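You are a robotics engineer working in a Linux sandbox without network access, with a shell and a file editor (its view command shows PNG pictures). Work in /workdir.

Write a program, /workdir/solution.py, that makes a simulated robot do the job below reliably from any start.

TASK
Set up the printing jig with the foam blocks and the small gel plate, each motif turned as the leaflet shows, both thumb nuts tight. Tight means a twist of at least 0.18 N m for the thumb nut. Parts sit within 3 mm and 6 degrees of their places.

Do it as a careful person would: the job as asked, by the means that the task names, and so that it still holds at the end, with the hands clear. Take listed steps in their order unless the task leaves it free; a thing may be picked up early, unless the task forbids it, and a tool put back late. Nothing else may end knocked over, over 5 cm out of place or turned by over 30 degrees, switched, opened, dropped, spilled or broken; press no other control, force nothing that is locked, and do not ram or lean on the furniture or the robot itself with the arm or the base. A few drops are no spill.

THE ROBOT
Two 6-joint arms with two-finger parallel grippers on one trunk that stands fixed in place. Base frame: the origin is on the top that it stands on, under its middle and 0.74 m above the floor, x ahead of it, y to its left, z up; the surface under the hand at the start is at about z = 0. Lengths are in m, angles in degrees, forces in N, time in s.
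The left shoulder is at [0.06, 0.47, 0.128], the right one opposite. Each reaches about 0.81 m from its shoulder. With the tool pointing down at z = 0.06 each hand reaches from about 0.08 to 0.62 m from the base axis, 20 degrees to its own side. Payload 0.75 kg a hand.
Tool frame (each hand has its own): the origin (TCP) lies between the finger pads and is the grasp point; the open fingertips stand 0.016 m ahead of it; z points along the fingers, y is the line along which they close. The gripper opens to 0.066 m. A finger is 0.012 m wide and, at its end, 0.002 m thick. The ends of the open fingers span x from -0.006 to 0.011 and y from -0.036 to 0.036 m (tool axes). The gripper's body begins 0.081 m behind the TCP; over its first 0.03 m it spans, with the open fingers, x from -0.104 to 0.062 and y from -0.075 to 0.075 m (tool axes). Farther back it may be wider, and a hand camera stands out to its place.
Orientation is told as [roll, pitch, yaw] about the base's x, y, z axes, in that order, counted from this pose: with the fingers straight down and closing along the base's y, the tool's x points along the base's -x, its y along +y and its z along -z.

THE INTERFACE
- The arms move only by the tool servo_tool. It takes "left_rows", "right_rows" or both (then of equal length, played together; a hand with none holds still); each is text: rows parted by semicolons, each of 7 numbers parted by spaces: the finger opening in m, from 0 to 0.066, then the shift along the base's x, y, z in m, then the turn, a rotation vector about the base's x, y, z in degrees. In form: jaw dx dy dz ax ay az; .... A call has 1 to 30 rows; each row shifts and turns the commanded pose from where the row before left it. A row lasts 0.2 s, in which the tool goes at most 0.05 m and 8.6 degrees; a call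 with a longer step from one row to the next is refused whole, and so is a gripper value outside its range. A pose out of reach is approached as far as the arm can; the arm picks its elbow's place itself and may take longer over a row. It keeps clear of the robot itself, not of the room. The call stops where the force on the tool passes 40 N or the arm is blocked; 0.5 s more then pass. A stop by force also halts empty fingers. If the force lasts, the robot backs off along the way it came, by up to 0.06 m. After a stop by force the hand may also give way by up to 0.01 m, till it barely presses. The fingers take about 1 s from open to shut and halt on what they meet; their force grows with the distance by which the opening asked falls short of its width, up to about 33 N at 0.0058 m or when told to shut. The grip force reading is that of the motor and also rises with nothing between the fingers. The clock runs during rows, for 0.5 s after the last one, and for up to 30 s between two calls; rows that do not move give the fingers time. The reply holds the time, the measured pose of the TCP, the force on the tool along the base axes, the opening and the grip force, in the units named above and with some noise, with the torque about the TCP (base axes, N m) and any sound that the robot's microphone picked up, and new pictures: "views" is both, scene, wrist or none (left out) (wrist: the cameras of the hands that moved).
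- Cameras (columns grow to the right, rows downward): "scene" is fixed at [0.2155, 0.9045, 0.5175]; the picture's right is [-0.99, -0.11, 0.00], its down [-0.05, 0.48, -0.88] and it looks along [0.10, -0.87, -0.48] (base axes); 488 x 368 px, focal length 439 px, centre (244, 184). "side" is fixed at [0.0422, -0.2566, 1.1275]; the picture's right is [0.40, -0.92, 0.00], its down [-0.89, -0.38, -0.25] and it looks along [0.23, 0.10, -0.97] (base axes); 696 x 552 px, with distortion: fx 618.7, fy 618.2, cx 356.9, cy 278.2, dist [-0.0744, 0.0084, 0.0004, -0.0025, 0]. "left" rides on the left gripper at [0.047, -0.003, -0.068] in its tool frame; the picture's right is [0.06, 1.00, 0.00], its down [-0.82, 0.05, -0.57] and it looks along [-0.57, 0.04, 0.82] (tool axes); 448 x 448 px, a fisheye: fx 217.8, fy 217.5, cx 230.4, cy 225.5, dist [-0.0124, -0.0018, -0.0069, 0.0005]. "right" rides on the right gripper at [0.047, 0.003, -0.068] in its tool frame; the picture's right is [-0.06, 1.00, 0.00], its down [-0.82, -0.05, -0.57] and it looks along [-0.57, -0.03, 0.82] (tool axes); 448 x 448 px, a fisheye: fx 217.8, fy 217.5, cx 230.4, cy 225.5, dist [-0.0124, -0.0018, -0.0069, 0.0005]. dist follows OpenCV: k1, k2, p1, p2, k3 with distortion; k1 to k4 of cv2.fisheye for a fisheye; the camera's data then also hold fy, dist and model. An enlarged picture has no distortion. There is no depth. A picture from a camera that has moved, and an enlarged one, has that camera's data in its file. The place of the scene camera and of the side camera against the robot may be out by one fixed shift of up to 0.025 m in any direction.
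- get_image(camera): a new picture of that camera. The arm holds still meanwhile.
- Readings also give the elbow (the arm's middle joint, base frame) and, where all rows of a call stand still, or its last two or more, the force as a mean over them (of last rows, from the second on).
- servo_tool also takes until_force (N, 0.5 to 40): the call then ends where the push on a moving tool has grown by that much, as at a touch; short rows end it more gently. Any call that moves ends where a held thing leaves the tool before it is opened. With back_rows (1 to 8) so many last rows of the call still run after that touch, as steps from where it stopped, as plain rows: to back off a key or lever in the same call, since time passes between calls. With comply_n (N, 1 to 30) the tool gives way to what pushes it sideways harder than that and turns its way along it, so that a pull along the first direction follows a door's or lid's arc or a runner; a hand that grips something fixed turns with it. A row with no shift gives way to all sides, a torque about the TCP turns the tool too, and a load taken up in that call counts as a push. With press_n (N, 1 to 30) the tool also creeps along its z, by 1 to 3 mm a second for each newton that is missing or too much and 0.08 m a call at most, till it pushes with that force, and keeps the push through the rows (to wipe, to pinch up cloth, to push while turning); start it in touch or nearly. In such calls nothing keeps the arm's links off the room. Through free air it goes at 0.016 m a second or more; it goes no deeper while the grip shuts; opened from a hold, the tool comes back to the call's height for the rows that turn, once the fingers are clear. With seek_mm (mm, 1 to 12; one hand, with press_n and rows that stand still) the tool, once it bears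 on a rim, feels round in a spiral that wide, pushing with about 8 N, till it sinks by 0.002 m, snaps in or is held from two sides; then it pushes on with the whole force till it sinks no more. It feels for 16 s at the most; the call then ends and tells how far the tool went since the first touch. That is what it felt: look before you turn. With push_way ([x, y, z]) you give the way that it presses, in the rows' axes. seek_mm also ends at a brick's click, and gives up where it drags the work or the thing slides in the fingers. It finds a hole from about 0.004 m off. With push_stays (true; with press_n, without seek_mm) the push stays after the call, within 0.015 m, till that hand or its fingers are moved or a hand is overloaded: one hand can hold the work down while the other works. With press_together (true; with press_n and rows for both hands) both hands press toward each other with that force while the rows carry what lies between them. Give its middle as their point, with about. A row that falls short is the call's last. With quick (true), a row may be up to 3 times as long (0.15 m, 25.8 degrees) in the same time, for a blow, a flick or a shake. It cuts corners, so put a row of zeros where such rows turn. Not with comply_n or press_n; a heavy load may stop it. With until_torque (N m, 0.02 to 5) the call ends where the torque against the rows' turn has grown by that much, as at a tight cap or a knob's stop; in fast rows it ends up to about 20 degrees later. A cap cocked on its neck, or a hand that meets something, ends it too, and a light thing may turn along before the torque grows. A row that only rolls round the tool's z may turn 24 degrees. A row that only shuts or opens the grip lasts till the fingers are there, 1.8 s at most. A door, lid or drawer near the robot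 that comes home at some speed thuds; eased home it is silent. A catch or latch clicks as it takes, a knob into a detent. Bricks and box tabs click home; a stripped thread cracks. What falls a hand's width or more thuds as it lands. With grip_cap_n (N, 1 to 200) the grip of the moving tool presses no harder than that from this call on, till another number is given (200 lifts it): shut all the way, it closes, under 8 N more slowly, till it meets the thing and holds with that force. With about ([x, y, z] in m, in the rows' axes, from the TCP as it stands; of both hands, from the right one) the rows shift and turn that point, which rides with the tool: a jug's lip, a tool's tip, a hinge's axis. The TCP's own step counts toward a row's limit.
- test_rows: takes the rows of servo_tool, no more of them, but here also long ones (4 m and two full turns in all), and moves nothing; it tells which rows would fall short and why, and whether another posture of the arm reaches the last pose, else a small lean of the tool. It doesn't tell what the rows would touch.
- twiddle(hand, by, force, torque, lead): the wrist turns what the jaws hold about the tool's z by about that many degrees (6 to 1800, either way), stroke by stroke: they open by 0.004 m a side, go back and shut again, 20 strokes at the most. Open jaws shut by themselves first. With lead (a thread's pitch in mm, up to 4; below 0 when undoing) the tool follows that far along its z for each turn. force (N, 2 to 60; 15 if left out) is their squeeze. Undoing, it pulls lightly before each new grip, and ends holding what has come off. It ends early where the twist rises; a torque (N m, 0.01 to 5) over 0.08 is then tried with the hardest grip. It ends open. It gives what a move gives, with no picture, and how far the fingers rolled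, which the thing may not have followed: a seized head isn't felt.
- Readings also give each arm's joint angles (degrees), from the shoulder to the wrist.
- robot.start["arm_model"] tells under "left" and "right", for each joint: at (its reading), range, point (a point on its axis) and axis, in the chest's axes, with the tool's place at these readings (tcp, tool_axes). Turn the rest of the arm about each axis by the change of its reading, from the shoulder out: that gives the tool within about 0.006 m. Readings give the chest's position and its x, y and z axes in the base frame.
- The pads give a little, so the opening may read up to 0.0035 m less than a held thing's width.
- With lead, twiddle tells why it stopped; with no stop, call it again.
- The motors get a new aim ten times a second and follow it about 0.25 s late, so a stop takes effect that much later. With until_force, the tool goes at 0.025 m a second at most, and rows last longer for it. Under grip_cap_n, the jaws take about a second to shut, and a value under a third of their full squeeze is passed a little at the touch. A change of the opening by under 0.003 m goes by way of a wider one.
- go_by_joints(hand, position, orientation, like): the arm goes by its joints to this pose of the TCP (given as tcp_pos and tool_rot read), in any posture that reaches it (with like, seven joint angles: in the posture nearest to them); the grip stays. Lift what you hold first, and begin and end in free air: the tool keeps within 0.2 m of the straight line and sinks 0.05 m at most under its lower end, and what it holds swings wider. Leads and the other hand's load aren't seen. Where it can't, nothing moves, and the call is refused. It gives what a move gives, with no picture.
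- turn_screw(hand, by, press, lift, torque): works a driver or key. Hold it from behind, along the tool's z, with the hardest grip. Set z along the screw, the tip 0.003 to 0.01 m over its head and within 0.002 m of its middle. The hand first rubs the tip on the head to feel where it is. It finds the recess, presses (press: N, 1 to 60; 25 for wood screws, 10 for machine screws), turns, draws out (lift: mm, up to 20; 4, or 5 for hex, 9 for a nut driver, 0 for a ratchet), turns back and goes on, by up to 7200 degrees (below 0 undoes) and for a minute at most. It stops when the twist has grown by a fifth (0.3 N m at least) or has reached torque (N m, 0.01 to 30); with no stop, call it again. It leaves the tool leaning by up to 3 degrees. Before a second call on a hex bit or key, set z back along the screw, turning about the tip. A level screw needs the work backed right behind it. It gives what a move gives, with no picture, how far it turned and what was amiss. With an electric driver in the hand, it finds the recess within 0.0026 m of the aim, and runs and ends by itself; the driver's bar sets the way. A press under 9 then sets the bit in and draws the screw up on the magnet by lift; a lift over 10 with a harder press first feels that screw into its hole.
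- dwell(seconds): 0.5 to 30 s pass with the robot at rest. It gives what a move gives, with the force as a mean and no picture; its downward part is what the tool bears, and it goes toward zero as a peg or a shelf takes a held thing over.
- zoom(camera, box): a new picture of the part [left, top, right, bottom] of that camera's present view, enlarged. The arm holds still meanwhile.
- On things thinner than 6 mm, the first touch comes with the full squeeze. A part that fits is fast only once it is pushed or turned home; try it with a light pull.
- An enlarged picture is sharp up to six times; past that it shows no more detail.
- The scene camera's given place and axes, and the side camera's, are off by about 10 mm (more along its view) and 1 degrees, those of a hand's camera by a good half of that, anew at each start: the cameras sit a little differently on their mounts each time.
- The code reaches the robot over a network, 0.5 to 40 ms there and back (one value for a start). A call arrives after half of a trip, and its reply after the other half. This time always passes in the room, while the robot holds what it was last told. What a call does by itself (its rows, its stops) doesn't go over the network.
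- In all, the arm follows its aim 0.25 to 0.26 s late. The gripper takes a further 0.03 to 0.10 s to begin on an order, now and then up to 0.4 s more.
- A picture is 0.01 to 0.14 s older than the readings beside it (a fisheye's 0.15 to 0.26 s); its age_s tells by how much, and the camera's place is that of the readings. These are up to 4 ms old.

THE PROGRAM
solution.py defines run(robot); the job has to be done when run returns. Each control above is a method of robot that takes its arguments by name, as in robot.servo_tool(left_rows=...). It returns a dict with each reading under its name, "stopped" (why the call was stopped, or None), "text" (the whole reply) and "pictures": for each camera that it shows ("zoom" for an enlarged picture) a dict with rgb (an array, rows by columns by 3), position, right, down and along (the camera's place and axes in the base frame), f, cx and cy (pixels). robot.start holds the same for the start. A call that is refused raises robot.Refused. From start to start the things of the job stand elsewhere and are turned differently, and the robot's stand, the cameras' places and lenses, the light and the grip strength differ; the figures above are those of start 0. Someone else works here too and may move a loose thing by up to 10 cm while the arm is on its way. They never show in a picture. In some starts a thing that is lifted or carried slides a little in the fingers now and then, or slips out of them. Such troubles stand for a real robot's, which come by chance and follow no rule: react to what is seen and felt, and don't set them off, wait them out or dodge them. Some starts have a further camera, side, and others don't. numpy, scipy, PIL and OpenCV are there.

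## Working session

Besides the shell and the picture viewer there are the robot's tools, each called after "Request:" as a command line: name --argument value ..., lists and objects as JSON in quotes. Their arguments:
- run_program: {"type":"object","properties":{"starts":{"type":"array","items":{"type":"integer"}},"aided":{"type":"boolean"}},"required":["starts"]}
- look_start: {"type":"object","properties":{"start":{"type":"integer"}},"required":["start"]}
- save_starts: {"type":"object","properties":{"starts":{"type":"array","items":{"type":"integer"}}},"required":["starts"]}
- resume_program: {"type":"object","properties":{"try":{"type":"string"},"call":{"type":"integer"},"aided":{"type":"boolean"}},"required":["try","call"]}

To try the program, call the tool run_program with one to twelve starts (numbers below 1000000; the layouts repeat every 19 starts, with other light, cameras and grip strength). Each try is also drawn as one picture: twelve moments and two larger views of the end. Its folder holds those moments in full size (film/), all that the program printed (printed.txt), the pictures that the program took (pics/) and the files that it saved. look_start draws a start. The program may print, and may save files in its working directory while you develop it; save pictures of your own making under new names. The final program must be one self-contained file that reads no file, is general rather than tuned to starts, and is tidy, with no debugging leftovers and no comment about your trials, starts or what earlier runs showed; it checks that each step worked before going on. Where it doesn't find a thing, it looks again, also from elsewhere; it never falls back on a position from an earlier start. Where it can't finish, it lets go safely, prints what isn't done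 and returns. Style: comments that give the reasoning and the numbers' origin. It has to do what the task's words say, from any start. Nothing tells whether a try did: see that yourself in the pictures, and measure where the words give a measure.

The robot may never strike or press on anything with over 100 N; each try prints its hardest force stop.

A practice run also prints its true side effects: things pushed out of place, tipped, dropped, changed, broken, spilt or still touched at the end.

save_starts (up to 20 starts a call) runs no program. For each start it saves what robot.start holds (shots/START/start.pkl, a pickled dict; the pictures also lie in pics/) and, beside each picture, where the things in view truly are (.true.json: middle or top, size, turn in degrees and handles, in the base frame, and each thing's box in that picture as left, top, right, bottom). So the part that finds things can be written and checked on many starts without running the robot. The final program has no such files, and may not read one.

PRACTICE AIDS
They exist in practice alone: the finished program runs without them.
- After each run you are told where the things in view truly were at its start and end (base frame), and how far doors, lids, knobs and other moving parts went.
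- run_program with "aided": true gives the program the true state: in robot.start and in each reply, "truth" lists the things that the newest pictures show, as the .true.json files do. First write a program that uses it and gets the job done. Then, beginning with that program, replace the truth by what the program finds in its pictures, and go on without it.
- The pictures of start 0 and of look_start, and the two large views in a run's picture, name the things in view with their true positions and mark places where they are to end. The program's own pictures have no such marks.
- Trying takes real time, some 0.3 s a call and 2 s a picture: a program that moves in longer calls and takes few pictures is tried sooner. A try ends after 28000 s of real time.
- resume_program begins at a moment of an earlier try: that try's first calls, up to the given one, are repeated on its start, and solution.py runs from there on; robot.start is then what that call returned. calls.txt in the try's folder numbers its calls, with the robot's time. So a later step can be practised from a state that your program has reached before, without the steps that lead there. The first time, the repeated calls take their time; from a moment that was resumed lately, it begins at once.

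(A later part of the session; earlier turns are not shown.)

```bash
cd /workdir && cat src/40_arm.py src/50_parts.py src/55_calib.py
```

```text
# ---------------------------------------------------------------- the arms
# Link lengths and joint ranges are those of robot.start['arm_model']. Angles are counted as the right arm reads them.

SHOULDER = {'left': np.array([0.06, 0.47, 0.128]), 'right': np.array([0.06, -0.47, 0.128])}
UPPER_ARM, FOREARM, HAND = np.array([0.0596, 0, 0.3]), 0.3, 0.2
# Just short of the stops and of a straight wrist. With the elbow at 27 degrees, only 6 mm of reach are left.
LOWEST = np.array([-173, -102, 27, -173, 3, -173]) * DEG
HIGHEST = np.array([173, 68, 176, 173, 124.5, 173]) * DEG
SPARE = np.array([3, 3, 5, 3, 2.5, 5]) * DEG  # what plans leave of these ranges, for corrections
DOWN = np.diag([-1.0, 1, -1])  # the tool's axes when it points down, at no yaw
OPEN = 0.066
# Where the cameras are meant to sit on the hands.
MOUNT = {'left': twist(np.r_[np.array([-28.09, -26.42, 83.55]) * DEG, np.array([47.04, -2.83, -68.5]) * MM]),
         'right': twist(np.r_[np.array([-26.88, -28.5, 90.13]) * DEG, np.array([47.07, 2.8, -68.45]) * MM])}


def chain(hand, q):
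    """The elbow's place and the tool's pose at these joint angles."""
    R = rz(q[0]) @ ry(q[1])
    elbow = SHOULDER[hand] + R @ UPPER_ARM
    R = R @ ry(q[2])
    wrist = elbow + FOREARM * R[:, 2]
    R = R @ rz(q[3]) @ ry(q[4]) @ rz(q[5])
    return elbow, pose(R, wrist + HAND * R[:, 2])


def tool_at(hand, q):
    return chain(hand, q)[1]


def joints_at(hand, T):
    """The joint angles, elbow up, for a tool pose; for one out of reach the elbow is straight."""
    wrist = T[:3, 3] - HAND * T[:3, 2] - SHOULDER[hand]
    upper = np.linalg.norm(UPPER_ARM)
    kink = np.arctan2(UPPER_ARM[0], UPPER_ARM[2])
    bend = np.arccos(np.clip((wrist @ wrist - upper ** 2 - FOREARM ** 2) / (2 * upper * FOREARM), -1, 1))
    swing = np.arctan2(wrist[1], wrist[0])
    lean = (np.arctan2(np.hypot(wrist[0], wrist[1]), wrist[2])
            - np.arctan2(FOREARM * np.sin(bend), upper + FOREARM * np.cos(bend)))
    M = (rz(swing) @ ry(lean + bend)).T @ T[:3, :3]
    return np.array([swing, lean - kink, bend + kink, np.arctan2(M[1, 2], M[0, 2]),
                     np.arccos(np.clip(M[2, 2], -1, 1)), np.arctan2(M[2, 1], -M[2, 0])])


def sag_and_play(hand, q):
    """By how much each joint hangs beyond its command, and by how much friction makes it trail.

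    Both were fitted to the readings of free moves; they grow with the torque of the arm's weight."""
    def energy(q):
        elbow, T = chain(hand, q)
        return 9.81 * (0.775 * elbow[2] + 0.375 * apply(T, (0, 0, -HAND))[2] + 0.9 * apply(T, (-0.01, 0, -0.12))[2])
    level = energy(q)
    weight = np.array([0] + [(level - energy(q + 1e-5 * e)) / 1e-5 for e in np.eye(6)[1:5]] + [0])
    sag = weight * (0, 0.14, 0, 0.7, 0.5, 0) + (0, 0, 0.53, 0, 0, 0)
    play = np.array([0.28, 0.16 + 0.08 * abs(weight[1]), 0.33, 0.1, 0.08, 0.26])
    return sag * DEG, play * DEG


def way_between(A, B, long_way=False):
    """The way from one tool pose to another, as a function of its share. The TCP goes straight, and the
    tool turns about the vertical, so that a thing that is level in the hand at both ends stays level."""
    x, y, z, w = Rotation.from_matrix(B[:3, :3] @ A[:3, :3].T).as_quat()
    turn = wrap(2 * np.arctan2(z, w))
    if long_way:
        turn -= np.copysign(2 * np.pi, turn)
    lean = np.r_[rotvec(rz(-turn) @ B[:3, :3] @ A[:3, :3].T), 0, 0, 0]

    def at(s):
        return pose(rz(s * turn) @ twist(s * lean)[:3, :3] @ A[:3, :3], A[:3, 3] + s * (B[:3, 3] - A[:3, 3]))
    return at, np.linalg.norm(B[:3, 3] - A[:3, 3]), np.hypot(turn, np.linalg.norm(lean))


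def told_eye(picture):
    """The camera's pose as the readings have it; this dates the arm's pose to the picture."""
    axes = np.array([picture['right'], picture['down'], picture['along']]).T
    return pose(Rotation.from_matrix(axes).as_matrix(), picture['position'])


class Arm:
    """One arm with its camera. Poses are true ones: the joints' and the camera's errors are taken out."""

    def __init__(self, robot, hand):
        self.robot, self.hand = robot, hand
        self.offsets, self.mount, self.white = np.zeros(6), MOUNT[hand], np.ones(3)
        self.note(robot.start)
        self.told_mount = inv(self.tool) @ told_eye(robot.start['pictures'][hand])
        # Rows are steps of a commanded pose that is never told; it is estimated, and corrected after each free move.
        self.command, self.unsure = self.standstill(), True
        self.jaw = float(np.clip(self.width, 0, OPEN))
        self.roll_torques = [0.09] * 3  # readings while turning nuts, begun with the wrist's usual friction

    def note(self, reply):
        R = Rotation.from_euler('xyz', reply[self.hand + '_tool_rot'], degrees=True).as_matrix() @ DOWN
        self.q = joints_at(self.hand, pose(R, reply[self.hand + '_tcp_pos']))
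        self.width = reply[self.hand + '_grip_width']
        self.roll_torque = -R[:, 2] @ reply[self.hand + '_moment']  # with which the hand twists what it holds
        return reply

    @property
    def tool(self):
        return tool_at(self.hand, self.q + self.offsets)

    def reaches(self, T):
        q = joints_at(self.hand, T) - self.offsets
        return bool((q > LOWEST + SPARE).all() and (q < HIGHEST - SPARE).all())

    def over(self, T, height):
        """The pose that far over T, or as near to that as the arm reaches."""
        return next((P for P in (raised(T, h) for h in np.linspace(height, 0, 9)) if self.reaches(P)), T)

    def way(self, A, B, pace=30 * MM):
        """Poses, one a row, that ease from A to B within the joints' ranges; None if there are none."""
        for long_way in (False, True):
            at, length, angle = way_between(A, B, long_way)
            # A row may turn 8.6 degrees; the eased middle is a quarter faster than the mean.
            rows = int(np.ceil(1.25 * max(length / pace, angle / (7.8 * DEG))))
            speed = np.minimum(np.minimum(np.arange(1, rows + 1), np.arange(rows, 0, -1)), max(1, rows // 5))
            poses = [at(s) for s in np.cumsum(speed) / max(speed.sum(), 1)] or [B]
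            q = np.array([joints_at(self.hand, T) - self.offsets for T in [A] + poses])
            low, high = np.minimum(LOWEST, q[0] - DEG), np.maximum(HIGHEST, q[0] + DEG)
            if (q > low).all() and (q < high).all() and np.abs(np.diff(q, axis=0)).max() < 30 * DEG:
                return poses
        return None

    def vantages(self, point, distance, roll, lean, tilt):
        """Poses in reach whose camera has the point in the clear part of its picture, that far beyond the TCP.

        The tool is rolled, leans sideways, and tilts outward by as near to tilt as it can (all in degrees)."""
        outward = np.arctan2(*(point - SHOULDER[self.hand])[1::-1])
        for angle in sorted(range(-40, 70, 5), key=lambda a: abs(a - tilt)):
            R = rz(outward) @ ry(-angle * DEG) @ rx(lean * DEG) @ DOWN @ rz(roll * DEG)
            T = pose(R, point - R @ (0.015, 0, distance))
            if self.reaches(T) and joints_at(self.hand, T)[2] > 40 * DEG:
                yield T

    def play(self, commands, jaws, **options):
        """Send commanded poses and finger openings as rows."""
        rows = []
        for T, jaw in zip(commands, jaws):
            step = np.r_[T[:3, 3] - self.command[:3, 3], rotvec(T[:3, :3] @ self.command[:3, :3].T) / DEG]
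            parts = int(max(np.linalg.norm(step[:3]) / 0.049, np.linalg.norm(step[3:]) / 8.5)) + 1
            rows += [' '.join(f'{v:.5f}' for v in np.r_[jaw, step / parts])] * parts
            self.command, self.jaw = T, jaw
        for first in range(0, len(rows), 30):
            reply = self.note(self.robot.servo_tool(**{self.hand + '_rows': '; '.join(rows[first:first + 30])}, **options))
            log('rows', self.hand, len(rows), self.command, self.tool, self.width, reply['stopped'])  #DBG
            [say('HEARD', line) for line in reply['text'].splitlines() if 'sound' in line or 'hear' in line]  #DBG
            trouble = reply['stopped'] or 'out of reach' in reply['text'] and f'the {self.hand} arm fell short'
            if trouble:
                say('STOPPED', trouble)  #DBG
                self.command, self.unsure = self.standstill(), True  # the robot has moved the command by itself
                raise Setback(trouble)

    def standstill(self):
        """The command in the middle of each joint's play: under it the arm neither creeps nor pushes."""
        self.side = np.zeros(6)
        return tool_at(self.hand, self.q - sag_and_play(self.hand, self.q)[0])

    def follow(self, poses, jaw=None, free=True, rest=1):
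        """Lead the tool through the poses. Each joint's command leads by its play, the way it is to move.

        free says that the hand touches nothing at the end, so what it misses by is an error of the command."""
        commands, q = [], self.q
        for T in poses:
            before, q = q, joints_at(self.hand, T) - self.offsets
            self.side = np.clip(self.side + (q - before) / (0.1 * DEG), -1, 1)
            sag, play = sag_and_play(self.hand, q)
            commands.append(tool_at(self.hand, q - sag + play * self.side))
        commands += commands[-1:] * rest
        self.play(commands, [self.jaw if jaw is None else jaw] * len(commands))
        if free:
            # Most of a miss is the arm's tremor of about 0.8 mm, which passes; so only a part is taken as error.
            gain = 0.9 if self.unsure else 0.4
            self.command = tool_at(self.hand, joints_at(self.hand, self.command) + gain * (self.q - q))
            self.unsure = False

    def go(self, *stops, pace=30 * MM, **options):
        """Go straight from stop to stop."""
        poses = []
        for A, B in zip((self.tool,) + stops, stops):
            way = self.way(A, B, pace)
            if way is None:
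                raise Setback(f'the {self.hand} arm has no way to {np.round(B[:3, 3], 3)}')
            poses += way
        self.follow(poses, **options)

    def settle(self, T, within, point):
        """Close in till a point that rides with the tool is that close to its place at T. Returns the last aim.

        The joints with the least play do most of it; those with much would stick and then jump."""
        place = apply(T, point)
        for _ in range(3):
            q, here = self.q + self.offsets, apply(self.tool, point)
            if np.linalg.norm(place - here) < within:
                break
            say('  settle', (here - place) / MM)  #DBG
            levers = np.array([apply(tool_at(self.hand, q + 1e-5 * e), point) - here for e in np.eye(6)]) / 1e-5
            reluctance = np.diag(0.05 + 0.25 * sag_and_play(self.hand, q)[1] / DEG) ** 2
            T = tool_at(self.hand, q + np.linalg.solve(levers @ levers.T + reluctance, levers @ (place - here)))
            self.follow([T])
        return T

    def grip(self, jaw, **options):
        self.play([self.standstill()] * 3, [self.jaw, jaw, jaw], **options)

    def view(self, picture):
        view = View(picture, self.tool @ self.mount, self.white)
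        for part in both_fingers(FINGER, self.width) + both_fingers(CARRIAGE, self.width):
            view.cover(apply(self.tool, part), 2)
        return view

    def look(self):
        picture = self.picture = self.robot.get_image(camera=self.hand)['pictures'][self.hand]
        q0 = self.q  #DBG
        self.q = joints_at(self.hand, told_eye(picture) @ inv(self.told_mount))
        log('drift', untwist(inv(tool_at(self.hand, q0)) @ tool_at(self.hand, self.q)))  #DBG
        log('picture', self.hand, picture, self.q, self.width, self.offsets, self.mount, self.white)  #DBG
        return self.view(picture)

    def find_mount(self, picture):
        """Find where the camera sits on the hand, from where the fingers show in its picture."""
        view = View(picture, np.eye(4), self.white)
        found = fit_around(view, Fingers(self.width), inv(MOUNT[self.hand]), spread(1, 1, 6, 6), 8, tries=16)
        self.mount = inv(found.T)
        return found.share


# ---------------------------------------------------------------- finding the parts

WORK_AREA = (0.03, 0.64, -0.66, 0.62)  # where on the table the things may lie


def halo(outline, inner, outer):
    """Marks for match: nothing of the colour in a ring round the outline. The gap is for the sides that show."""
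    outline = np.array(outline, float)
    half = np.abs(outline).max(0)
    return [(outline * (1 + outer / half), -1), (outline * (1 + inner / half), 0), (outline, 1)]


def resting(shape, R):
    """The pose of a shape that lies turned by R on the plane z = 0, its middle over the origin."""
    P = shape.points(4 * MM) @ R.T
    return pose(R, -np.r_[(P.min(0) + P.max(0))[:2] / 2, P[:, 2].min()])


class Part:
    """A loose thing. T is its last known pose, or None; failed are the grasps that did not get it home.

    It looks the same after a turn by period; postures are the ways to lie that a rough look can't tell
    apart; a fit must be borne out by the share good of its edges."""

    def __init__(self, name, shape, colour, marks, cell, period, postures=(np.eye(3),), good=0.6, outline=None):
        self.name, self.shape, self.colour, self.marks, self.cell = name, shape, colour, marks, cell * MM
        self.period, self.good, self.outline = period * DEG, good, outline
        self.postures = [shift(z=shape.low[2]) @ resting(shape, R) for R in postures]
        self.size = np.linalg.norm(marks[2][0], axis=1).max() * MM
        self.hull, self.T, self.failed = shape.points(15 * MM), None, []
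        self.least = 0.4 * len(shape.edges(np.array([0.05, 0.05, 0.2]))[0])

    def turned_like(self, T, model):
        """Of the poses in which the part looks as it does at T, the one that is turned most like model."""
        R = T[:3, :3].T @ model[:3, :3]
        turn = np.arctan2(R[1, 0] - R[0, 1], R[0, 0] + R[1, 1])
        return T @ pose(rz(round(turn / self.period) * self.period if self.period else turn))

    def candidates(self, view, area, ground, count):
        """Flat poses on that ground where the picture has a patch of this part's colour and form."""
        steps = max(1, round(self.period * self.size / (2 * self.cell)))
        found = match(view, likeness(view, self.colour), self.marks, area, ground - self.shape.low[2], self.cell,
                      np.arange(steps) * self.period / steps, count)
        return [T for score, T in found if score > 0.25]

    def refine(self, view, T, doubt, others, tries=3):
        width = np.clip(doubt[3] * view.focal[0] / np.linalg.norm(T[:3, 3] - view.eye[:3, 3]), 1.5, 9)
        found = fit_around(view, self.shape, T, doubt, width, others, tries)
        if self.name == 'bar' and tilt_of(found.T) > 45 * DEG:
            found.merit *= 0.87  # half hidden in its slot, it looks the same either way; in the open, a fifth better
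        return found

    def search(self, view, area, others, grounds=(BOARD_Z,), doubt=spread(5, 4, 4, 4), count=2):
        """All fits that are to be believed in an area, the best first."""
        fits = []
        for T in [T for ground in grounds for T in self.candidates(view, area, ground, count)]:
            if any(shape is self.shape and np.linalg.norm((T - place)[:2, 3]) < 22 * MM for shape, place in others):
                continue  # that is its twin
            if self.outline:
                T = fit_around(view, self.outline, T, doubt, 8, others, 4).T
            fits.append(max((self.refine(view, T @ posture, spread(2, 1, 2, 3) if self.outline else doubt, others,
                                         3 if len(self.postures) < 5 or posture[2, 2] > 0.9 else 1)
                             for posture in self.postures), key=lambda f: f.merit))
            log('search', self.name, fits[-1].T, fits[-1].seen, fits[-1].share)  #DBG
        return sorted((f for f in fits if f.share > self.good and f.seen > self.least and not self.mistaken(view, f.T, others)),
                      key=lambda f: -f.merit)

    def mistaken(self, view, T, others):
        """Whether a fit is of something else: the bar's empty slot has the bar's edges, and its end looks like a nut."""
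        if self.name == 'bar':
            uv = view.pixels(apply(T, np.linspace((0, -50, -3), (0, 50, -3), 21)[None] * MM))
            return 2 * ((view.sample(view.cue('wood'), uv) > 0.35) & view.shows(uv)).sum() > view.shows(uv).sum()
        return self.name in NUTS and any(shape.distance(apply(inv(place) @ T, [(0, 0, -5 * MM)]))[0] < 2 * MM
                                         for shape, place in others)


def make_parts():
    plate = halo(rectangle(-110, 110, -91, 91), 6, 25)
    windows = [(rectangle(*(np.array(w) + (5, -5, 5, -5))), -1) for w in WINDOWS]
    quarters = [rz(turn * DEG) for turn in (0, 90, 180, 270)]
    # A nut stands on its collar or its top, or lies on its rim, or leans on rim and collar.
    tumbles = [np.eye(3), rx(np.pi)] + [rz(turn * DEG) @ rx(tilt * DEG) for tilt in (90, 45) for turn in range(0, 360, 30)]
    parts = [Part('jig', JIG, 'wood', plate, 6, 180, quarters[::2], 0.62, JIG_OUTLINE),
             Part('frame', FRAME, 'frame', plate + windows, 5, 360, good=0.55, outline=FRAME_OUTLINE),
             Part('bar', BAR, 'dark', halo(rectangle(-8, 8, -59, 59), 12, 24), 2.5, 180, (np.eye(3), ry(90 * DEG))),
             Part('gel', GEL, 'gel', halo(rectangle(-28, 28, -60, 60), 9, 22), 3, 180, good=0.5)]
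    parts += [Part(name, BLOCKS[name], name, halo(rectangle(-20, 20, -20, 20), 2, 9) + [(m, -1) for m in MOTIFS[name]],
                   1.5, 360, quarters) for name in BLOCKS]
    parts += [Part(name, NUT, 'dark', halo(circle(0, 0, 11), 9, 17), 2, 0, tumbles, 0.65) for name in NUTS]
    return {part.name: part for part in parts}


def board_colour(view):
    """Seen from above, most of the work area is the white board or the grey table."""
    uv = view.pixels(ground_grid((0.2, 0.47, -0.42, 0.42), BOARD_Z, 0.01))
    colours = view.sample(view.rgb, uv, cv2.INTER_LINEAR)[view.shows(uv)].astype(float) + 1
    return np.median(colours / colours.mean(1, keepdims=True), 0)


def find_board(views):
    """The middle of the board (0.54 by 0.92 m), from the step in brightness at its near and side edges."""
    cell, area, half = 2 * MM, (0.1, 0.46, -0.6, 0.6), 4
    ground = ground_grid(area, BOARD_Z, cell)
    steps, weights = np.zeros((2, 2) + ground.shape[:2])
    for view in views:
        uv = view.pixels(ground)
        light = np.log(view.sample(view.light, uv, cv2.INTER_LINEAR) + 0.05)
        plain = view.shows(uv) & (light > -1.2)
        plain &= np.linalg.norm(view.sample(view.chroma, uv, cv2.INTER_LINEAR), axis=2) < 0.06
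        for k, axis in enumerate((1, 0)):
            # Every place counts once, as its closest pictures show it; no part may lie in the step.
            weight = np.all([np.roll(plain, n, axis) for n in (-half, half)], 0) / np.linalg.norm(ground - view.eye[:3, 3], axis=2) ** 4
            steps[k] += weight * np.clip(np.roll(light, -half, axis) - np.roll(light, half, axis), -0.2, 0.2)
            weights[k] += weight
    steps /= weights + 1
    span, rim = round(0.92 / cell), 3 * half
    near, sides = (np.convolve(s, np.ones(2 * half + 1), 'same')[rim:-rim] for s in (steps[0].sum(0), steps[1].sum(1)))
    return np.array([area[0] + (rim + near[:75].argmax()) * cell + 0.27,
                     area[2] + (rim + (sides[:-span] - sides[span:]).argmax()) * cell + 0.46])


def fixtures(board):
    """What stands fixed, as shapes with poses: the robot's pole and feet; and, placed from the board's middle,
    the walls on the right and behind, the two rails for the frame, and the leaflet on its stand."""
    robot = Shape([], [(-50, 50, -50, 50, 0, 70), (-25, 25, -25, 25, 0, 1100)]
                  + [(60 - r, 60 + r, y - r, y + r, 0, top) for y in (-470, 470) for r, top in ((98, 25), (55, 100))])
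    walls = Shape([], [(-900, 400, -800, -600, 0, 900), (277, 400, -800, 900, 0, 900)])
    rails = Shape([], [(-172, 0, y - 6, y + 6, 0, 14) for y in (-144, -358)])
    leaflet = Shape([], [(0, 20, -210, 210, 0, 330)])
    return [(robot, np.eye(4)), (walls, shift(*board)), (rails, shift(*board)),
            (leaflet, shift(*board) @ pose(ry(36 * DEG), (0.052, 0, BOARD_Z)))]


# ---------------------------------------------------------------- calibration
# The joints' readings are off by a degree or so each, which puts the fingers some degrees and millimetres
# from where they are read. Pictures of the jig from several sides tell those errors.

# Roll, lean and tilt of the tool (degrees) and its distance from the jig: they move every joint of the wrist.
CALIBRATION_VIEWS = ((0, 0, 0, 0.20), (75, 15, 0, 0.16), (150, -5, 10, 0.17), (20, -20, 25, 0.14),
                     (-70, -15, 0, 0.16), (-150, 10, 10, 0.17), (-20, 20, 0, 0.15))


def solve_errors(arms, mounts, sightings, jig):
    """Set the arms' errors from sightings (arm, joint angles, the jig's pose in the camera's frame).

    Returns the jig's pose and each sighting's misfit in mm."""
    def unpack(x):
        errors = {arm: (y[:6] * DEG, twist(np.r_[y[6:9] * DEG, y[9:] * MM]) @ mounts[arm])
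                  for arm, y in zip(arms, x[4:].reshape(-1, 12))}
        return flat(jig[0, 3] + x[0] * MM, jig[1, 3] + x[1] * MM, JIG_Z + x[2] * MM, yaw_of(jig) + x[3] * DEG), errors

    def misfits(x):
        place, errors = unpack(x)
        rows = [untwist(inv(place) @ tool_at(arm.hand, q + errors[arm][0]) @ errors[arm][1] @ seen)
                for arm, q, seen in sightings]
        return np.array(rows) * np.repeat([3 / DEG, 1 / MM], 3)  # a degree counts as 3 mm

    likely = np.r_[50, 50, 0.3, 20, np.tile([0.7, 0.7, 0.7, 2, 2, 2] + [0.3] * 3 + [1.0] * 3, len(arms))]
    x = least_squares(lambda x: np.r_[misfits(x).ravel(), 0.5 * x / likely], np.zeros(len(likely)),
                      loss='soft_l1', f_scale=1.0).x
    place, errors = unpack(x)
    for arm in arms:
        arm.offsets, arm.mount = errors[arm]
    log('calibration', x, misfits(x))  #DBG
    return place, np.linalg.norm(misfits(x), axis=1)
```

```bash
cd /workdir && cat src/60_scene.py src/65_plan.py
```

```text
# ---------------------------------------------------------------- the scene

TIP = np.array([3.5, 0, 16]) * MM  # the middle of the fingers' ends, in the tool frame


def finger_points():
    """Points over the lower part of a finger. It is 2 mm thick at its end and flares outward by 24 degrees."""
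    return np.array([(x, y, 16 - up) for up in (0, 4, 8, 14, 22, 32, 45)
                     for x in np.linspace(-2 - 0.37 * up, 9.5 + 0.2 * up, 4) for y in (0.1 * up, 2.2 + 0.44 * up)]) * MM


FINGER_POINTS = finger_points()
# The fingers' carriages, the camera, the gripper's body and the wrist, each with 6 mm to spare.
HAND_POINTS = np.vstack([grid(np.array(box) * MM + (-6 * MM, 6 * MM), 30 * MM) for box in (
    ((-26, 25), (-60, 60), (-75, -41)), ((30, 72), (-22, 22), (-90, -60)),
    ((-104, 62), (-75, 75), (-111, -81)), ((-40, 40), (-40, 40), (-240, -130)))])


def around(T, reach):
    return T[0, 3] - reach, T[0, 3] + reach, T[1, 3] - reach, T[1, 3] + reach


class Scene:
    """What is known of where things are."""

    def __init__(self):
        self.parts = make_parts()
        self.jig = self.parts['jig']
        self.fitted = []  # the parts that sit in the jig
        self.set_board((0.42, 0.0))

    def set_board(self, middle):
        self.board, self.fixed = np.array(middle), fixtures(middle)

    def others(self, *but):
        return self.fixed + [(p.shape, p.T) for p in self.parts.values() if p.T is not None and p not in but]

    def ground(self, P):
        return BOARD_Z * (np.abs(P[..., :2] - self.board) < (0.27, 0.46)).all(-1)

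    def grounds(self, part, near):
        """The heights at which a part may lie about there: on the board, or on the jig and what sits in it."""
        if part is self.jig or np.linalg.norm(near - self.jig.T[:2, 3]) > 0.2:
            return (BOARD_Z,)
        return BOARD_Z, JIG_Z - 6 * MM, JIG_Z + 10 * MM

    def room_beside(self, P, *but):
        """How far, up to 25 mm, the points stay from everything on the table."""
        least = 25 * MM
        for shape, T in self.others(*but):
            local = apply(inv(T), P)
            near = ((local > shape.low - 25 * MM) & (local < shape.high + 25 * MM)).all(1)
            if near.any():
                least = min(least, shape.distance(local[near]).min())
        return least

    def room(self, P, *but):
        return min((P[:, 2] - self.ground(P)).min(), self.room_beside(P, *but))

    def arm_room(self, arm, T, opening, *but):
        """The room that an arm has at a tool pose. Besides the hand, the upper arm's end may come
        close to the right wall, and the forearm's back to the robot's pole."""
        q = joints_at(arm.hand, T)
        upper_end = SHOULDER[arm.hand] + rz(q[0]) @ ry(q[1]) @ (0, 0, UPPER_ARM[2])
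        forearm = np.linspace(chain(arm.hand, q)[0], apply(T, (0, 0, -HAND)), 7)
        hand = apply(T, np.vstack(both_fingers(FINGER_POINTS, opening) + [HAND_POINTS]))
        return self.room(np.vstack([hand, upper_end - (0, 0.055, 0), forearm - (0.035, 0, 0)]), *but)

    def put(self, part, T):
        """Note a part's pose; what sits in the jig goes along with it."""
        if part is self.jig and part.T is not None:
            for other in self.fitted:
                other.T = other.T if other.T is None else T @ inv(part.T) @ other.T
        part.T = T

    def lock(self):
        """From now on the fitted parts count as parts of the jig, and so help to find it."""
        jig = self.jig
        for part in self.fitted:
            if part.T is not None:
                jig.shape, part.T = jig.shape.joined(part.shape, np.array(SEATS[part.name]) * MM), None
            if part.name == 'frame':  # it covers the jig, which is from then on recognised by it
                jig.colour, jig.marks, jig.period, jig.outline = part.colour, part.marks, part.period, part.outline
                jig.postures = [shift(z=-PLATE)]

    def locate(self, view, part, doubt=spread(4, 3, 3, 3)):
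        """Find a part where it was, or as far off as somebody may have moved it. Tells whether it is found."""
        others = self.others(part)
        found = part.refine(view, part.T, doubt, others)
        # A nut in shadow on the grey table shows poorly, but bare ground bears out less than 0.4 of its edges.
        believed = found.share > (0.48 if part.name in NUTS else part.good) and found.seen > min(part.least, 45)
        fits = [found] if believed and not part.mistaken(view, found.T, others) else []
        if not fits or found.share < part.good + 0.08 or part.name in (*NUTS, 'bar'):  # these may have tumbled
            say('  doubt', part.name, found.seen, found.share)  #DBG
            fits += part.search(view, around(part.T, 0.13), others, self.grounds(part, part.T[:2, 3]))
        found = max(fits, key=lambda f: f.merit, default=None)
        log('locate', part.name, part.T, found and (found.T, found.seen, found.share))  #DBG
        if found:
            self.put(part, found.T)
        return found is not None

    def review(self, view, part):
        """See what lies close to a part now; it may have been moved there from up to 0.1 m away."""
        for other in self.parts.values():
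            near = part.size + other.size + 0.02
            if other not in [part, self.jig] + self.fitted and (
                    other.T is None or np.linalg.norm((other.T - part.T)[:2, 3]) < near + 0.11):
                for found in other.search(view, around(part.T, near), self.others(other), count=1):
                    if found.share > other.good + 0.1:
                        say('review found', other.name, found.T[:3, 3] / MM, found.share, other.T is not None and other.T[:3, 3] / MM)  #DBG
                        other.T = found.T


# ---------------------------------------------------------------- choosing grasps

class Handling:
    """How a part is gripped: across its width at a point of its top (mm), with the fingers' ends one of depths below
    it, the hand turned by one of turns (at 0 the fingers close along the part's y) and pitched by one of pitches.
    With roll, the top is the face that a turn by so many degrees about the part's y leads to."""

    def __init__(self, width, depths, turns, point=(0, 0, 0), force=18, pitches=range(-30, 31, 10), pitch_cost=0.12,
                 roll=0, cost=0):
        self.width, self.depths, self.turns, self.point = width * MM, depths, turns, np.array(point) * MM
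        self.force, self.pitches, self.pitch_cost, self.roll, self.cost = force, pitches, pitch_cost, roll, cost


# A seated block stands 10 mm out of its pocket. Beside a neighbour it is held by its top 5 mm and let drop that far.
HANDLING = {name: [Handling(40, (13, 8.5, 5), (0, 90, 180, 270))] for name in BLOCKS}
# Bar and gel plate are held off their middle, where they may droop, only if something lies too close beside them.
HANDLING['bar'] = [Handling(16, (13, 5.5), (90, 270), (0, y, 0), cost=abs(y) / 2) for y in (0, -40, 40)]
HANDLING['gel'] = [Handling(56, (16, 10.5), (90, 270), (0, y, 8.5), 18 + abs(y) / 2, cost=1.5 * abs(y)) for y in (0, -30, 30)]
# The frame is held by its handle; where that is out of reach, it is fetched by the strip between its windows.
HANDLING['frame'] = [Handling(14, (14,), (0, 180), (0, 70, 18), 33, range(-40, 41, 5)),
                     Handling(24.4, (5.5,), (90, 270), (15.8, 17, 0), 33, range(-20, 21, 10), cost=40)]
# A pitched hand swings the wrist round as it turns a nut, and so allows only short strokes.
HANDLING['nut'] = HANDLING['other nut'] = [Handling(25, (8,), range(0, 360, 30), (0, 0, 0), 33, range(-40, 41, 5), 3)]
TUMBLED_NUT = Handling(25, (4,), (), (0, 0, -5))  # it is held by the middle of its knob
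TUMBLED_BAR = [Handling(20, (6,), (90, 270), (8 * side, y, -10), roll=90 * side, cost=abs(y) / 2)
               for side in (-1, 1) for y in (0, -40, 40)]

HOVER = 32 * MM  # how far over a grasp the hand stops to look
REGRIP = 25  # the cost of putting a part down on the way; one unit is about a millimetre of lost room


class Grasp:
    """The tool's pose G in a part's frame. The hand may pitch about the line along which the fingers close."""

    def __init__(self, scene, arm, part, handling, turn, pitch, depth):
        self.scene, self.arm, self.part, self.turn, self.pitch = scene, arm, part, turn, pitch
        self.width, self.force = handling.width, handling.force
        R = ry(handling.roll * DEG) @ rz(turn * DEG) @ DOWN @ ry(pitch * DEG)
        self.G = pose(R, handling.point - R @ (TIP - depth * MM * UP))
        self.cost = handling.cost + handling.pitch_cost * abs(pitch) + 0.5 * (handling.depths[0] - depth)
        self.label = (arm.hand, turn, pitch, depth)  #DBG

    def carried(self):
        """The part's pose while it is held."""
        return self.arm.tool @ inv(self.G)

    def room(self, T, opening):
        return self.scene.arm_room(self.arm, T @ self.G, opening, self.part)

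    def strain(self, T):
        """The cost of working at this pose of the part, which grows near the joints' limits; inf if out of reach."""
        tool = T @ self.G
        if not (self.arm.reaches(tool) and self.arm.reaches(raised(tool, HOVER + 5 * MM))):
            return np.inf
        _, _, elbow, _, wrist, roll = joints_at(self.arm.hand, raised(tool, HOVER)) / DEG
        folded = 1.5 * max(0, elbow - 144)  # at about 153 degrees the arm would meet itself
        return 0.012 * max(0, 58 - elbow) ** 2 + folded + 0.3 * max(0, abs(roll) - 155) + 0.3 * max(0, wrist - 116)

    def blame(self):
        """The cost of being like grasps that have failed on this part."""
        return sum(5 * (self.arm is failed.arm) * (1 + (self.turn == failed.turn) * (1 + 2 * (self.pitch == failed.pitch)))
                   for failed in self.part.failed)

    def taking(self, T):
        """The cost of gripping the part at T, and the opening to come with."""
        cost = self.cost + self.strain(T) + self.blame()
        for gap in (7, 4.5, 2.5) if cost < np.inf else ():
            opening = min(self.width + 2 * gap * MM, OPEN)
            rooms = [self.room(raised(T, h), opening) / MM for h in (0, 10 * MM, HOVER)]
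            if min(rooms) > 1.5:  # what is still close while the hand hovers is tall, and hard to get round
                return cost + (7 - gap) + max(0, 4 - min(rooms)) + 2 * max(0, 12 - rooms[-1]), opening
        return np.inf, None

    def drop(self, T, most=7.5 * MM):
        """How far over T the part must be let go for the hand to have room; inf if that is more than most."""
        return next((h for h in np.arange(0, most + 1e-6, 0.75 * MM)
                     if self.room(raised(T, h), self.width + 4 * MM) > 0.2 * MM), np.inf)

    def leaving(self, T, way=()):
        """The cost of leaving the part at T, to which it comes by these poses."""
        cost = max(self.strain(step) for step in (T, *way))
        return cost + self.drop(T) / MM if cost < np.inf else cost

    def stroke(self, T):
        """The turns, 4 degrees apart, of the longest clockwise stroke that this grasp allows on a nut at T."""
        if abs(self.pitch) > 25:
            return []
        turns = np.arange(0, -720, -6)
        poses = [T @ pose(rz(a * DEG)) for a in turns[:60]]
        joints = np.array([joints_at(self.arm.hand, P @ self.G) for P in poses])
        free = [jump < 20 * DEG and self.arm.reaches(raised(P @ self.G, 20 * MM)) and self.room(P, self.width + 12 * MM) > 2 * MM
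                and self.room(raised(P, HOVER), OPEN) > 8 * MM  # up there the hand turns back
                for P, jump in zip(poses, np.abs(joints - np.roll(joints, 1, 0)).max(1))]
        best = run = []
        for turn, ok in zip(turns, free * 2):  # the wrist's stops always leave a gap
            run = run + [turn] if ok else []
            best = max(best, run, key=len)
        return [pose(rz(a * DEG)) for a in range(best[0], best[-1] - 1, -4)] if best else []


def all_grasps(scene, arms, part, handlings=None, turns=None):
    return [Grasp(scene, arm, part, handling, turn, pitch, depth) for handling in handlings or HANDLING[part.name]
            for arm in arms for turn in turns or handling.turns for pitch in handling.pitches for depth in handling.depths]


def free_spots(scene, part, near):
    """Level poses with room all round, where both arms reach; those closest to near come first."""
    points = part.shape.points()
    if part.name == 'frame':  # it seldom has room beside the jig, but lies well across the studs and blocks
        for turn in (90, 270, 180, 135, 225, 45, 315):
            T = scene.jig.T @ flat(0, 0, STUD_TOP + PLATE, turn * DEG)
            if scene.room_beside(apply(T, points), part, scene.jig) > 12 * MM:
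                yield T
    lowest = points[points[:, 2] < part.shape.low[2] + MM]
    places = ground_grid((0.14, 0.5, -0.3, 0.3), 0, 0.02)[..., :2].reshape(-1, 2)
    for x, y in sorted(places, key=lambda xy: np.linalg.norm(xy - near)):
        for yaw in np.arange(0, part.period or 1, 45 * DEG):
            ground = scene.ground(apply(flat(x, y, 0, yaw), lowest * 1.2 + np.sign(lowest) * 8 * MM))
            T = flat(x, y, ground[0] - part.shape.low[2], yaw)
            # Not across the board's edge; and a nut may roll a little.
            if ground.min() == ground.max() and scene.room_beside(apply(T, lowest), part) > (18 if part.period else 24) * MM:
                yield T


def spins(part, T):
    """The poses in which the part looks as it does at T."""
    return [T @ pose(rz(turn)) for turn in np.arange(0, 2 * np.pi - 0.01, part.period or 30 * DEG)]


def plan_righting(scene, arms, part):
    """For a nut that has tumbled: the grasp, and the pose to leave it in, as upright as the hand can pitch it.

    The hand's body lets it pitch by about 40 degrees each way, so a nut on its top takes two rounds."""
    level = np.arctan2(part.T[2, 1], part.T[2, 0]) / DEG  # the turn at which the fingers close level
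    leans = {turn: abs(part.T[2, :3] @ rz(turn * DEG)[:, 1]) for turn in level + np.arange(0, 360, 15)}
    grasps = [(abs(pitch) + 100 * lean, Grasp(scene, arm, part, TUMBLED_NUT, turn, pitch, 4))
              for arm in arms for turn, lean in leans.items() if lean < 0.55 for pitch in range(-180, 180, 5)]
    cost, grasp = min(((cost + 0.5 * g.taking(part.T)[0], g) for cost, g in grasps if (part.T @ g.G)[2, 2] < -0.7),
                      key=lambda e: e[0])
    spots = list(islice(free_spots(scene, part, (0.3, -0.25)), 12)) if cost < np.inf else []
    for tilt in sorted(range(-180, 180, 5), key=abs):
        lying = shift(z=part.shape.low[2]) @ resting(part.shape, ry(tilt * DEG) @ rz(-grasp.turn * DEG))
        poses = [T @ lying for spot in spots for T in spins(part, spot)] if (lying @ grasp.G)[2, 2] < -0.7 else []
        for T in sorted(poses, key=grasp.strain):
            if grasp.strain(T) < 10 and grasp.drop(T, 0) == 0:
                say('plan righting', grasp.label, tilt_of(part.T) / DEG, tilt, T[:3, 3] / MM)  #DBG
                return grasp, T, False
    raise Setback(f'no grasp stands the {part.name} up')


def plan_rolling(scene, arms, part):
    """For the bar on its side: the grasp, and the pose to leave it in, from which it tips upright.

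    It tips from 37 degrees on. The hand then lies so flat that it has room only if the bar is on top of the blocks."""
    taking = {g: g.taking(part.T)[0] for g in all_grasps(scene, arms, part, TUMBLED_BAR) if (part.T @ g.G)[2, 2] < 0}
    grasps = sorted((g for g in taking if taking[g] < np.inf), key=taking.get)
    for grasp in grasps[:8]:
        lying = min((resting(part.shape, ry(tilt * DEG)) for tilt in (-27, 27)), key=lambda T: (T @ grasp.G)[2, 2])
        poses = [scene.jig.T @ flat(x * MM, y * MM, BLOCK_TOP, turn * DEG) @ lying
                 for x in (-38, -50) for y in (-11, -40, 18) for turn in range(0, 360, 30)]
        for T in sorted(poses, key=grasp.strain):
            if grasp.strain(T) < 20 and grasp.drop(T, 0) == 0 and scene.room(apply(T, part.hull), part) > MM:
                say('plan righting', grasp.label, tilt_of(part.T) / DEG, T[:3, 3] / MM)  #DBG
                return grasp, T, False
    # Else it is taken, still on its side, to where the other arm can try.
    lying = shift(z=part.shape.low[2]) @ resting(part.shape, ry(np.copysign(90, -part.T[2, 0]) * DEG))
    for T in (T @ lying for spot in islice(free_spots(scene, part, (0.25, 0)), 40) for T in spins(part, spot)):
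        for grasp in grasps[:4]:
            if grasp.leaving(T) < 10 and any(g.strain(T) < 10 for g in taking if g.arm is not grasp.arm and not g.cost):
                say('plan righting', grasp.label, 'relay', T[:3, 3] / MM)  #DBG
                return grasp, T, False
    raise Setback('no grasp rolls the bar upright')


def endings(scene, arms, grasps, goal, way):
    """Each way to leave a part at its goal, to which it comes by these steps: its cost, grasp and pose."""
    part = grasps[0].part
    if part.name not in NUTS:
        return [(g.leaving(T, [goal @ step @ inv(goal) @ T for step in way]), g, T) for g in grasps for T in spins(part, goal)]
    # A nut is round, so grasps that differ by a turn allow the same stroke. The first must start the thread.
    strokes = {(g.arm, g.pitch): 4 * len(g.stroke(raised(goal, 6 * MM))) for g in all_grasps(scene, arms, part, turns=(0,))}
    return [((360 - strokes[g.arm, g.pitch]) / 8 if strokes[g.arm, g.pitch] > 70 else np.inf, g, goal) for g in grasps]


def plan(scene, arms, part, goal, way):
    """The grasp, the pose to bring the part to, and whether that is the goal or a spot to grip it anew at."""
    if part.name in NUTS and tilt_of(part.T) > 22 * DEG:
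        return plan_righting(scene, arms, part)
    if part.name == 'bar' and tilt_of(part.T) > 45 * DEG:
        return plan_rolling(scene, arms, part)
    taking = {g: g.taking(part.T)[0] for g in all_grasps(scene, arms, part)}
    ends = sorted(endings(scene, arms, list(taking), goal, way), key=lambda e: -e[0])
    options = [(taking[g] + cost, g, T, True) for cost, g, T in ends]
    firsts = sorted((g for g in taking if taking[g] < np.inf), key=taking.get)[:12]
    seconds = {g: cost for cost, g, _ in ends if cost < np.inf}
    if firsts and seconds and min(o[0] for o in options) > REGRIP + taking[firsts[0]] + ends[-1][0]:
        options += islice(relays(scene, {g: taking[g] for g in firsts}, seconds, goal), 30)
    cost, grasp, T, final = min(options, key=lambda o: o[0])
    if cost == np.inf:
        raise Setback(f'no grasp brings the {part.name} to its place')
    say('plan', part.name, grasp.label, cost, final or T[:3, 3] / MM)  #DBG
    return grasp, T, final


def relays(scene, firsts, seconds, goal):
    """Ways to put a part down with one grasp and take it up with another; the grasps come with their costs."""
    part = next(iter(firsts)).part
    for spot in free_spots(scene, part, goal[:2, 3]):
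        first, T = min(((g, T) for g in firsts for T in spins(part, spot)), key=lambda e: firsts[e[0]] + e[0].strain(e[1]))
        second = min(seconds, key=lambda g: seconds[g] + g.cost + g.strain(T))
        cost = REGRIP + firsts[first] + first.leaving(T) + second.taking(T)[0] + seconds[second]
        if cost < np.inf:
            yield cost, first, T, False
```

```bash
cd /workdir && cat src/70_moves.py src/90_main.py
```

```text
# ---------------------------------------------------------------- looking, carrying, gripping

PARK = {'left': pose(DOWN, (0.28, 0.47, 0.2)), 'right': pose(DOWN, (0.28, -0.47, 0.2))}
# Points that each arm surveys; the first four of each cover the work area, and the later ones serve a second search.
SURVEY = {'left': ((0.42, 0.06), (0.44, 0.35), (0.22, 0.36), (0.18, 0.08), (0.33, 0.2), (0.35, 0.52), (0.35, -0.08)),
          'right': ((0.43, -0.17), (0.44, -0.45), (0.24, -0.46), (0.18, -0.2), (0.35, -0.32), (0.12, -0.05))}


class Worker:
    """The two arms at the table. One works at a time, while the other waits out of the way."""

    def __init__(self, robot):
        self.robot, self.scene = robot, Scene()
        self.arms = [Arm(robot, hand) for hand in ('left', 'right')]
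        self.busy = list(self.arms)
        self.chosen = None  # the latest Grasp that was planned
        self.held = self.source = None  # the Grasp in which the working hand holds a part, and where that lay

    def use(self, arm):
        for other in self.busy:
            if other is not arm:
                self.travel(other, PARK[other.hand], OPEN)
        self.busy = [arm] if arm else []

    def room_at(self, arm, T, jaw=None):
        """The room that the arm and its load have at a tool pose."""
        if not self.held:
            return self.scene.arm_room(arm, T, OPEN if jaw is None else max(jaw, arm.width))
        part = self.held.part
        load = apply(T @ inv(self.held.G), part.hull)
        # A part may have been moved unseen, so loads keep over the height of the parts anyway.
        return min(self.scene.arm_room(arm, T, arm.width, part), self.scene.room(load, part), load[:, 2].min() - JIG_Z)

    def routes(self, arm, start, goal):
        """Stops for ways up, across and down, the lowest first: what slips out should not fall far."""
        heights = min(start[2, 3], goal[2, 3]) + np.array([0, 15, 30, 45, 60, 80, 110, 150]) * MM
        # Far out, close in or beside the pole there may be no room to turn the hand; it then turns on a detour.
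        bearings = [*np.arange(-72, 73, 18) * DEG, *(joints_at(arm.hand, T)[0] for T in (start, goal))]
        places = [SHOULDER[arm.hand] + rz(a) @ (reach, 0, 0) for reach in (0.33, 0.42, 0.51) for a in bearings]
        places.sort(key=lambda p: sum(np.linalg.norm((p - T[:3, 3])[:2]) for T in (start, goal)))
        for place in [None] + places[:15]:
            for height in heights if place is None else heights[[0, 1, 3, 5, 7]]:
                A, B = (raised(T, max(0, height - T[2, 3])) for T in (start, goal))
                turning = [] if place is None else [pose(T[:3, :3], (*place[:2], T[2, 3])) for T in (A, B)]
                yield [A, *turning, B]

    def travel(self, arm, goal, jaw=None):
        start, best, pace = arm.tool, (-np.inf, None), (30 if self.held else 42) * MM
        # No way has more room than tall things leave at its ends.
        ample = min(11 * MM, *(self.room_at(arm, raised(T, 0.07), jaw) for T in (start, goal))) - MM
        least = min(4 * MM, self.room_at(arm, start, jaw), max(0, self.room_at(arm, goal, jaw))) - MM
        for stops in self.routes(arm, start, goal):
            ways = [arm.way(A, B, pace) for A, B in zip([start] + stops, stops + [goal])]
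            if None not in ways:
                room = min(self.room_at(arm, T, jaw) for T in stops[:1] + sum(ways[1:-1], []))
                best = max(best, (room, stops), key=lambda b: b[0])
                if room > max(ample, least):
                    break
        if best[0] < least:
            raise Setback(f'the {arm.hand} arm has no clear way to {np.round(goal[:3, 3], 3)}')
        arm.go(*best[1], goal, jaw=jaw, pace=pace)

    def look_at(self, arm, point, distance, roll=0, lean=0, tilt=0):
        for T in arm.vantages(np.array(point), distance, roll, lean, tilt):
            if self.room_at(arm, T) > 15 * MM:
                self.use(arm)
                self.travel(arm, T, OPEN)
                return arm.look()
        raise Setback(f'the {arm.hand} camera cannot get over {np.round(point, 2)}')

    def calibrate(self):
        """Measure each camera's place, its white and its arm's joint errors; this also finds the jig.

        Returns the pictures of the jig and those of the table."""
        jig, sightings, shots = self.scene.jig, [], ([], [])
        for arm in self.arms:
            picture = self.robot.start['pictures'][arm.hand]
            arm.white = board_colour(arm.view(picture))
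            for x, y in SURVEY[arm.hand][:4]:
                if arm.find_mount(picture) > 0.7:
                    break
                with suppress(Setback):  # something dark was behind the fingers
                    self.look_at(arm, (x, y, 0), 0.2)
                    picture = arm.picture
        mounts = {arm: arm.mount for arm in self.arms}
        for arm in self.arms:
            good = 0
            for roll, lean, tilt, distance in CALIBRATION_VIEWS * 2:
                aim = (0.3, -0.04, JIG_Z) if jig.T is None else jig.T[:3, 3]
                try:
                    view = self.look_at(arm, aim, distance, roll, lean, tilt)
                except Setback:
                    continue
                shots[roll == 0].append((arm, arm.q, view))
                found = jig.search(view, WORK_AREA, [], doubt=spread(4, 4, 12, 8))
                if found:
                    sightings.append((arm, arm.q, inv(view.eye) @ found[0].T))
                    jig.T, misfits = solve_errors(self.arms, mounts, sightings, found[0].T)
                    good = sum(s[0] is arm and misfit < 3 for s, misfit in zip(sightings, misfits))
                if good == len(CALIBRATION_VIEWS):
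                    break
            if good < 4:
                raise Setback('the jig is not to be found')
            say('calibrated', arm.hand, len(misfits), misfits.max(), arm.offsets / DEG, jig.T[:3, 3] / MM, yaw_of(jig.T) / DEG)  #DBG
            for x, y in SURVEY[arm.hand][:4]:
                with suppress(Setback):  # what is missed here is searched for later
                    view = self.look_at(arm, (x, y, 0.02), 0.21)
                    shots[1].append((arm, arm.q, view))
        for arm, q, view in shots[0] + shots[1]:
            view.eye = tool_at(arm.hand, q + arm.offsets) @ arm.mount
        return [[view for _, _, view in group] for group in shots]

    def spot(self, views, part, grounds=(BOARD_Z,)):
        """Take the clearest sighting of a part in these pictures. Tells whether there is one."""
        others = self.scene.others(part)
        found = [(f.share - np.linalg.norm(f.T[:3, 3] - view.eye[:3, 3]), f) for view in views
                 for f in part.search(view, WORK_AREA, others, grounds, count=6 if part.colour == 'dark' else 2)]
        if found:
            self.scene.put(part, max(found, key=lambda f: f[0])[1].T)
        say('spot', part.name, len(found), found and (part.T[:3, 3] / MM, round(yaw_of(part.T) / DEG), round(tilt_of(part.T) / DEG), round(max(found, key=lambda f: f[0])[1].share, 2)))  #DBG
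        return bool(found)

    def survey(self):
        of_jig, of_table = self.calibrate()
        self.scene.set_board(find_board(of_jig + of_table))
        say('board', self.scene.board / MM)  #DBG
        # Coloured parts come first, so that their dark motifs and shadows aren't taken for the dark parts.
        for name in ('frame', *BLOCKS, 'gel', 'bar', *NUTS):
            self.spot(of_table, self.scene.parts[name])

    def seek(self, part, near):
        """Search for a part: from three sides about where it was last, then over the whole table, twice.

        Returns the picture that shows it."""
        nearest = min(self.arms, key=lambda arm: np.linalg.norm(SHOULDER[arm.hand][:2] - near) - 0.15 * (arm in self.busy))
        places = sorted(((arm, xy) for arm in self.arms for xy in SURVEY[arm.hand]),
                        key=lambda p: (p[0] is not nearest, np.linalg.norm(p[1] - near)))
        looks = [(nearest, near, roll) for roll in (0, 90, -90)] + [(*p, roll) for roll in (0, 110) for p in places]
        for arm, xy, roll in looks:
            try:
                view = self.look_at(arm, (*xy, 0.02), max(0.14, 1.4 * part.size), roll)
            except Setback:
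                continue
            if self.spot([view], part, self.scene.grounds(part, np.array(xy))):
                return view
        raise Lost(f'the {part.name} is not to be found')

    def pick(self, part, goal, way):
        """Grip a part so that it can be brought to its goal, or nearer. Returns the rest of the plan."""
        scene = self.scene
        for _ in range(6):
            if part.T is None:
                self.seek(part, goal[:2, 3])
            try:
                grasp, target, final = plan(scene, self.arms, part, goal, way)
            except Setback:  # it, or something beside it, may not lie as was thought
                scene.review(self.seek(part, part.T[:2, 3]), part)
                grasp, target, final = plan(scene, self.arms, part, goal, way)
            arm, before, self.chosen = grasp.arm, part.T, grasp
            self.use(arm)
            self.travel(arm, raised(part.T @ grasp.G, HOVER), OPEN)
            view = arm.look()
            if not scene.locate(view, part):
                self.seek(part, before[:2, 3])
                continue
            part.T = part.turned_like(part.T, before)
            if part.name in NUTS and tilt_of(part.T) < 12 * DEG:  # it stands level; the picture tells that less well
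                part.T = flat(*part.T[:3, 3], yaw_of(part.T))
            scene.review(view, part)
            opening, moved = grasp.taking(part.T)[1], untwist(inv(before) @ part.T)
            say('seen', part.name, moved[:3] / DEG, moved[3:] / MM, 'tilt', tilt_of(part.T) / DEG, 'z', part.T[2, 3] / MM, opening)  #DBG
            if opening and np.linalg.norm(moved[3:]) < 15 * MM and np.linalg.norm(moved[:3]) < 20 * DEG:
                self.close_on(grasp, opening)
                # The fingers square and centre the part; only along their faces it stays as it lay.
                grasp.G = grasp.G @ twist(untwist(inv(part.T @ grasp.G) @ arm.tool) * (0, 1, 0, 1, 0, 1))
                self.held, self.source = grasp, part.T
                return target, final
        raise Setback(f'the {part.name} does not stay where it is seen')

    def close_on(self, grasp, opening):
        """Come down from over a part and shut the fingers on it."""
        arm, T = grasp.arm, grasp.part.T @ grasp.G
        arm.go(arm.over(T, 18 * MM), jaw=opening, pace=10 * MM, rest=2)
        arm.go(T, pace=6 * MM, free=False)
        if arm.tool[2, 3] - T[2, 3] < 6 * MM:  # else a finger has landed on something
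            arm.settle(T, 1.7 * MM, TIP)
        if abs(arm.tool[2, 3] - T[2, 3]) < 3.5 * MM:
            arm.grip(0, grip_cap_n=grasp.force)
        say('grip', untwist(inv(T) @ arm.tool)[3:] / MM, 'width', arm.width / MM)  #DBG
        if not -4.5 * MM < arm.width - grasp.width < 2 * MM:
            self.let_go(arm, opening)
            raise Setback(f'the fingers did not close on the {grasp.part.name}')

    def let_go(self, arm, opening):
        """Open the fingers where the hand stands, and draw it up."""
        if self.held:
            self.held.part.T, self.held = self.held.carried(), None
        if abs(arm.tool[2, 1]) < 0.7:
            arm.grip(min(opening, OPEN))
        else:  # one finger lies under the part, and would throw it back if it rose
            arm.grip(arm.width + 6 * MM)
            arm.go(arm.tool @ shift(z=-18 * MM), pace=4 * MM, free=False)
        self.lift(arm, HOVER)

    def lift(self, arm, height, jaw=None):
        """Go straight up, as far toward that height as the arm reaches."""
        ends = (raised(arm.tool, h) for h in np.linspace(height, 0, 9))
        arm.go(next((T for T in ends if arm.way(arm.tool, T)), arm.tool), jaw=jaw, pace=12 * MM)

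    def check_hold(self, view):
        """See how the part sits in the fingers. It can tilt only about the line along which they close."""
        grasp, part = self.held, self.held.part
        if grasp.arm.width < grasp.width - 6 * MM:
            raise Setback(f'the {part.name} slipped out of the fingers')
        doubt = spread(1, 2, 2.5, 2.5)
        doubt[:2] += (1 if part.name in NUTS else 5) * DEG * np.abs(grasp.G[:2, 1])
        found = part.refine(view, grasp.carried(), doubt, (), 8)
        slid = untwist(inv(grasp.carried()) @ found.T)  #DBG
        say('hold', part.name, found.seen, found.share, slid[:3] / DEG, slid[3:] / MM, 'tip in part', apply(inv(found.T) @ grasp.arm.tool, TIP) / MM, 'w', grasp.arm.width / MM)  #DBG
        log('hold', part.name, grasp.carried(), (found.T, found.seen, found.share))  #DBG
        part.T, grasp.G = found.T, inv(found.T) @ grasp.arm.tool

    def set_down(self, spot):
        grasp, arm = self.held, self.held.arm
        self.travel(arm, raised(spot, 20 * MM) @ grasp.G)
        self.check_hold(arm.look())
        arm.go(raised(spot, min(grasp.drop(spot), 8 * MM) - 1.5 * MM) @ grasp.G, pace=6 * MM, free=False)
        self.let_go(arm, grasp.width + 12 * MM)
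        grasp.part.T = spot

    def free_hand(self):
        """After a setback: put down what the hand still holds, or find what it has lost."""
        grasp = self.held
        if grasp is None:
            return
        arm, part = grasp.arm, grasp.part
        arm.grip(0)
        if arm.width < grasp.width - 6 * MM:
            near, part.T, self.held = arm.tool[:2, 3], None, None
            self.seek(part, near)
            return
        spots = (T for spot in free_spots(self.scene, part, arm.tool[:2, 3]) for T in spins(part, spot))
        for spot in islice((T for T in spots if grasp.leaving(T) < 10), 0, 60, 20):
            with suppress(Setback):
                return self.set_down(spot)
            if not self.held or arm.width < grasp.width - 6 * MM:
                return self.free_hand()
        self.set_down(self.source)

    def finish(self):
        """Leave the hands empty and out of the way."""
        with suppress(Setback):
            self.free_hand()
        if self.held:  # there is no better place for it: lower it onto whatever is below
            arm, part = self.held.arm, self.held.part
            with suppress(Setback):
                while self.scene.room(apply(self.held.carried(), part.hull), part) > 3 * MM:
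                    before = arm.tool[2, 3]
                    arm.go(raised(arm.tool, -5 * MM), free=False)
                    if before - arm.tool[2, 3] < MM:
                        break
            self.let_go(arm, OPEN)
        self.use(None)


def run(robot):
    job = Job(robot)
    job = Job(Counted(robot))  #DBG
    try:
        job.survey()
        for name in SEATS:
            dump(job)  #DBG
            job.fit_part(job.scene.parts[name])
    except (Setback, robot.Refused) as trouble:
        missing = [name for name in SEATS if job.scene.parts[name] not in job.scene.fitted]
        print(f'Not done: {", ".join(missing)}. Stopped at the {missing[0]}: {trouble}.')
    try:
        job.finish()
    except (Setback, robot.Refused) as trouble:
        print(f'The hands could not be parked: {trouble}.')
    say('END')  #DBG
```

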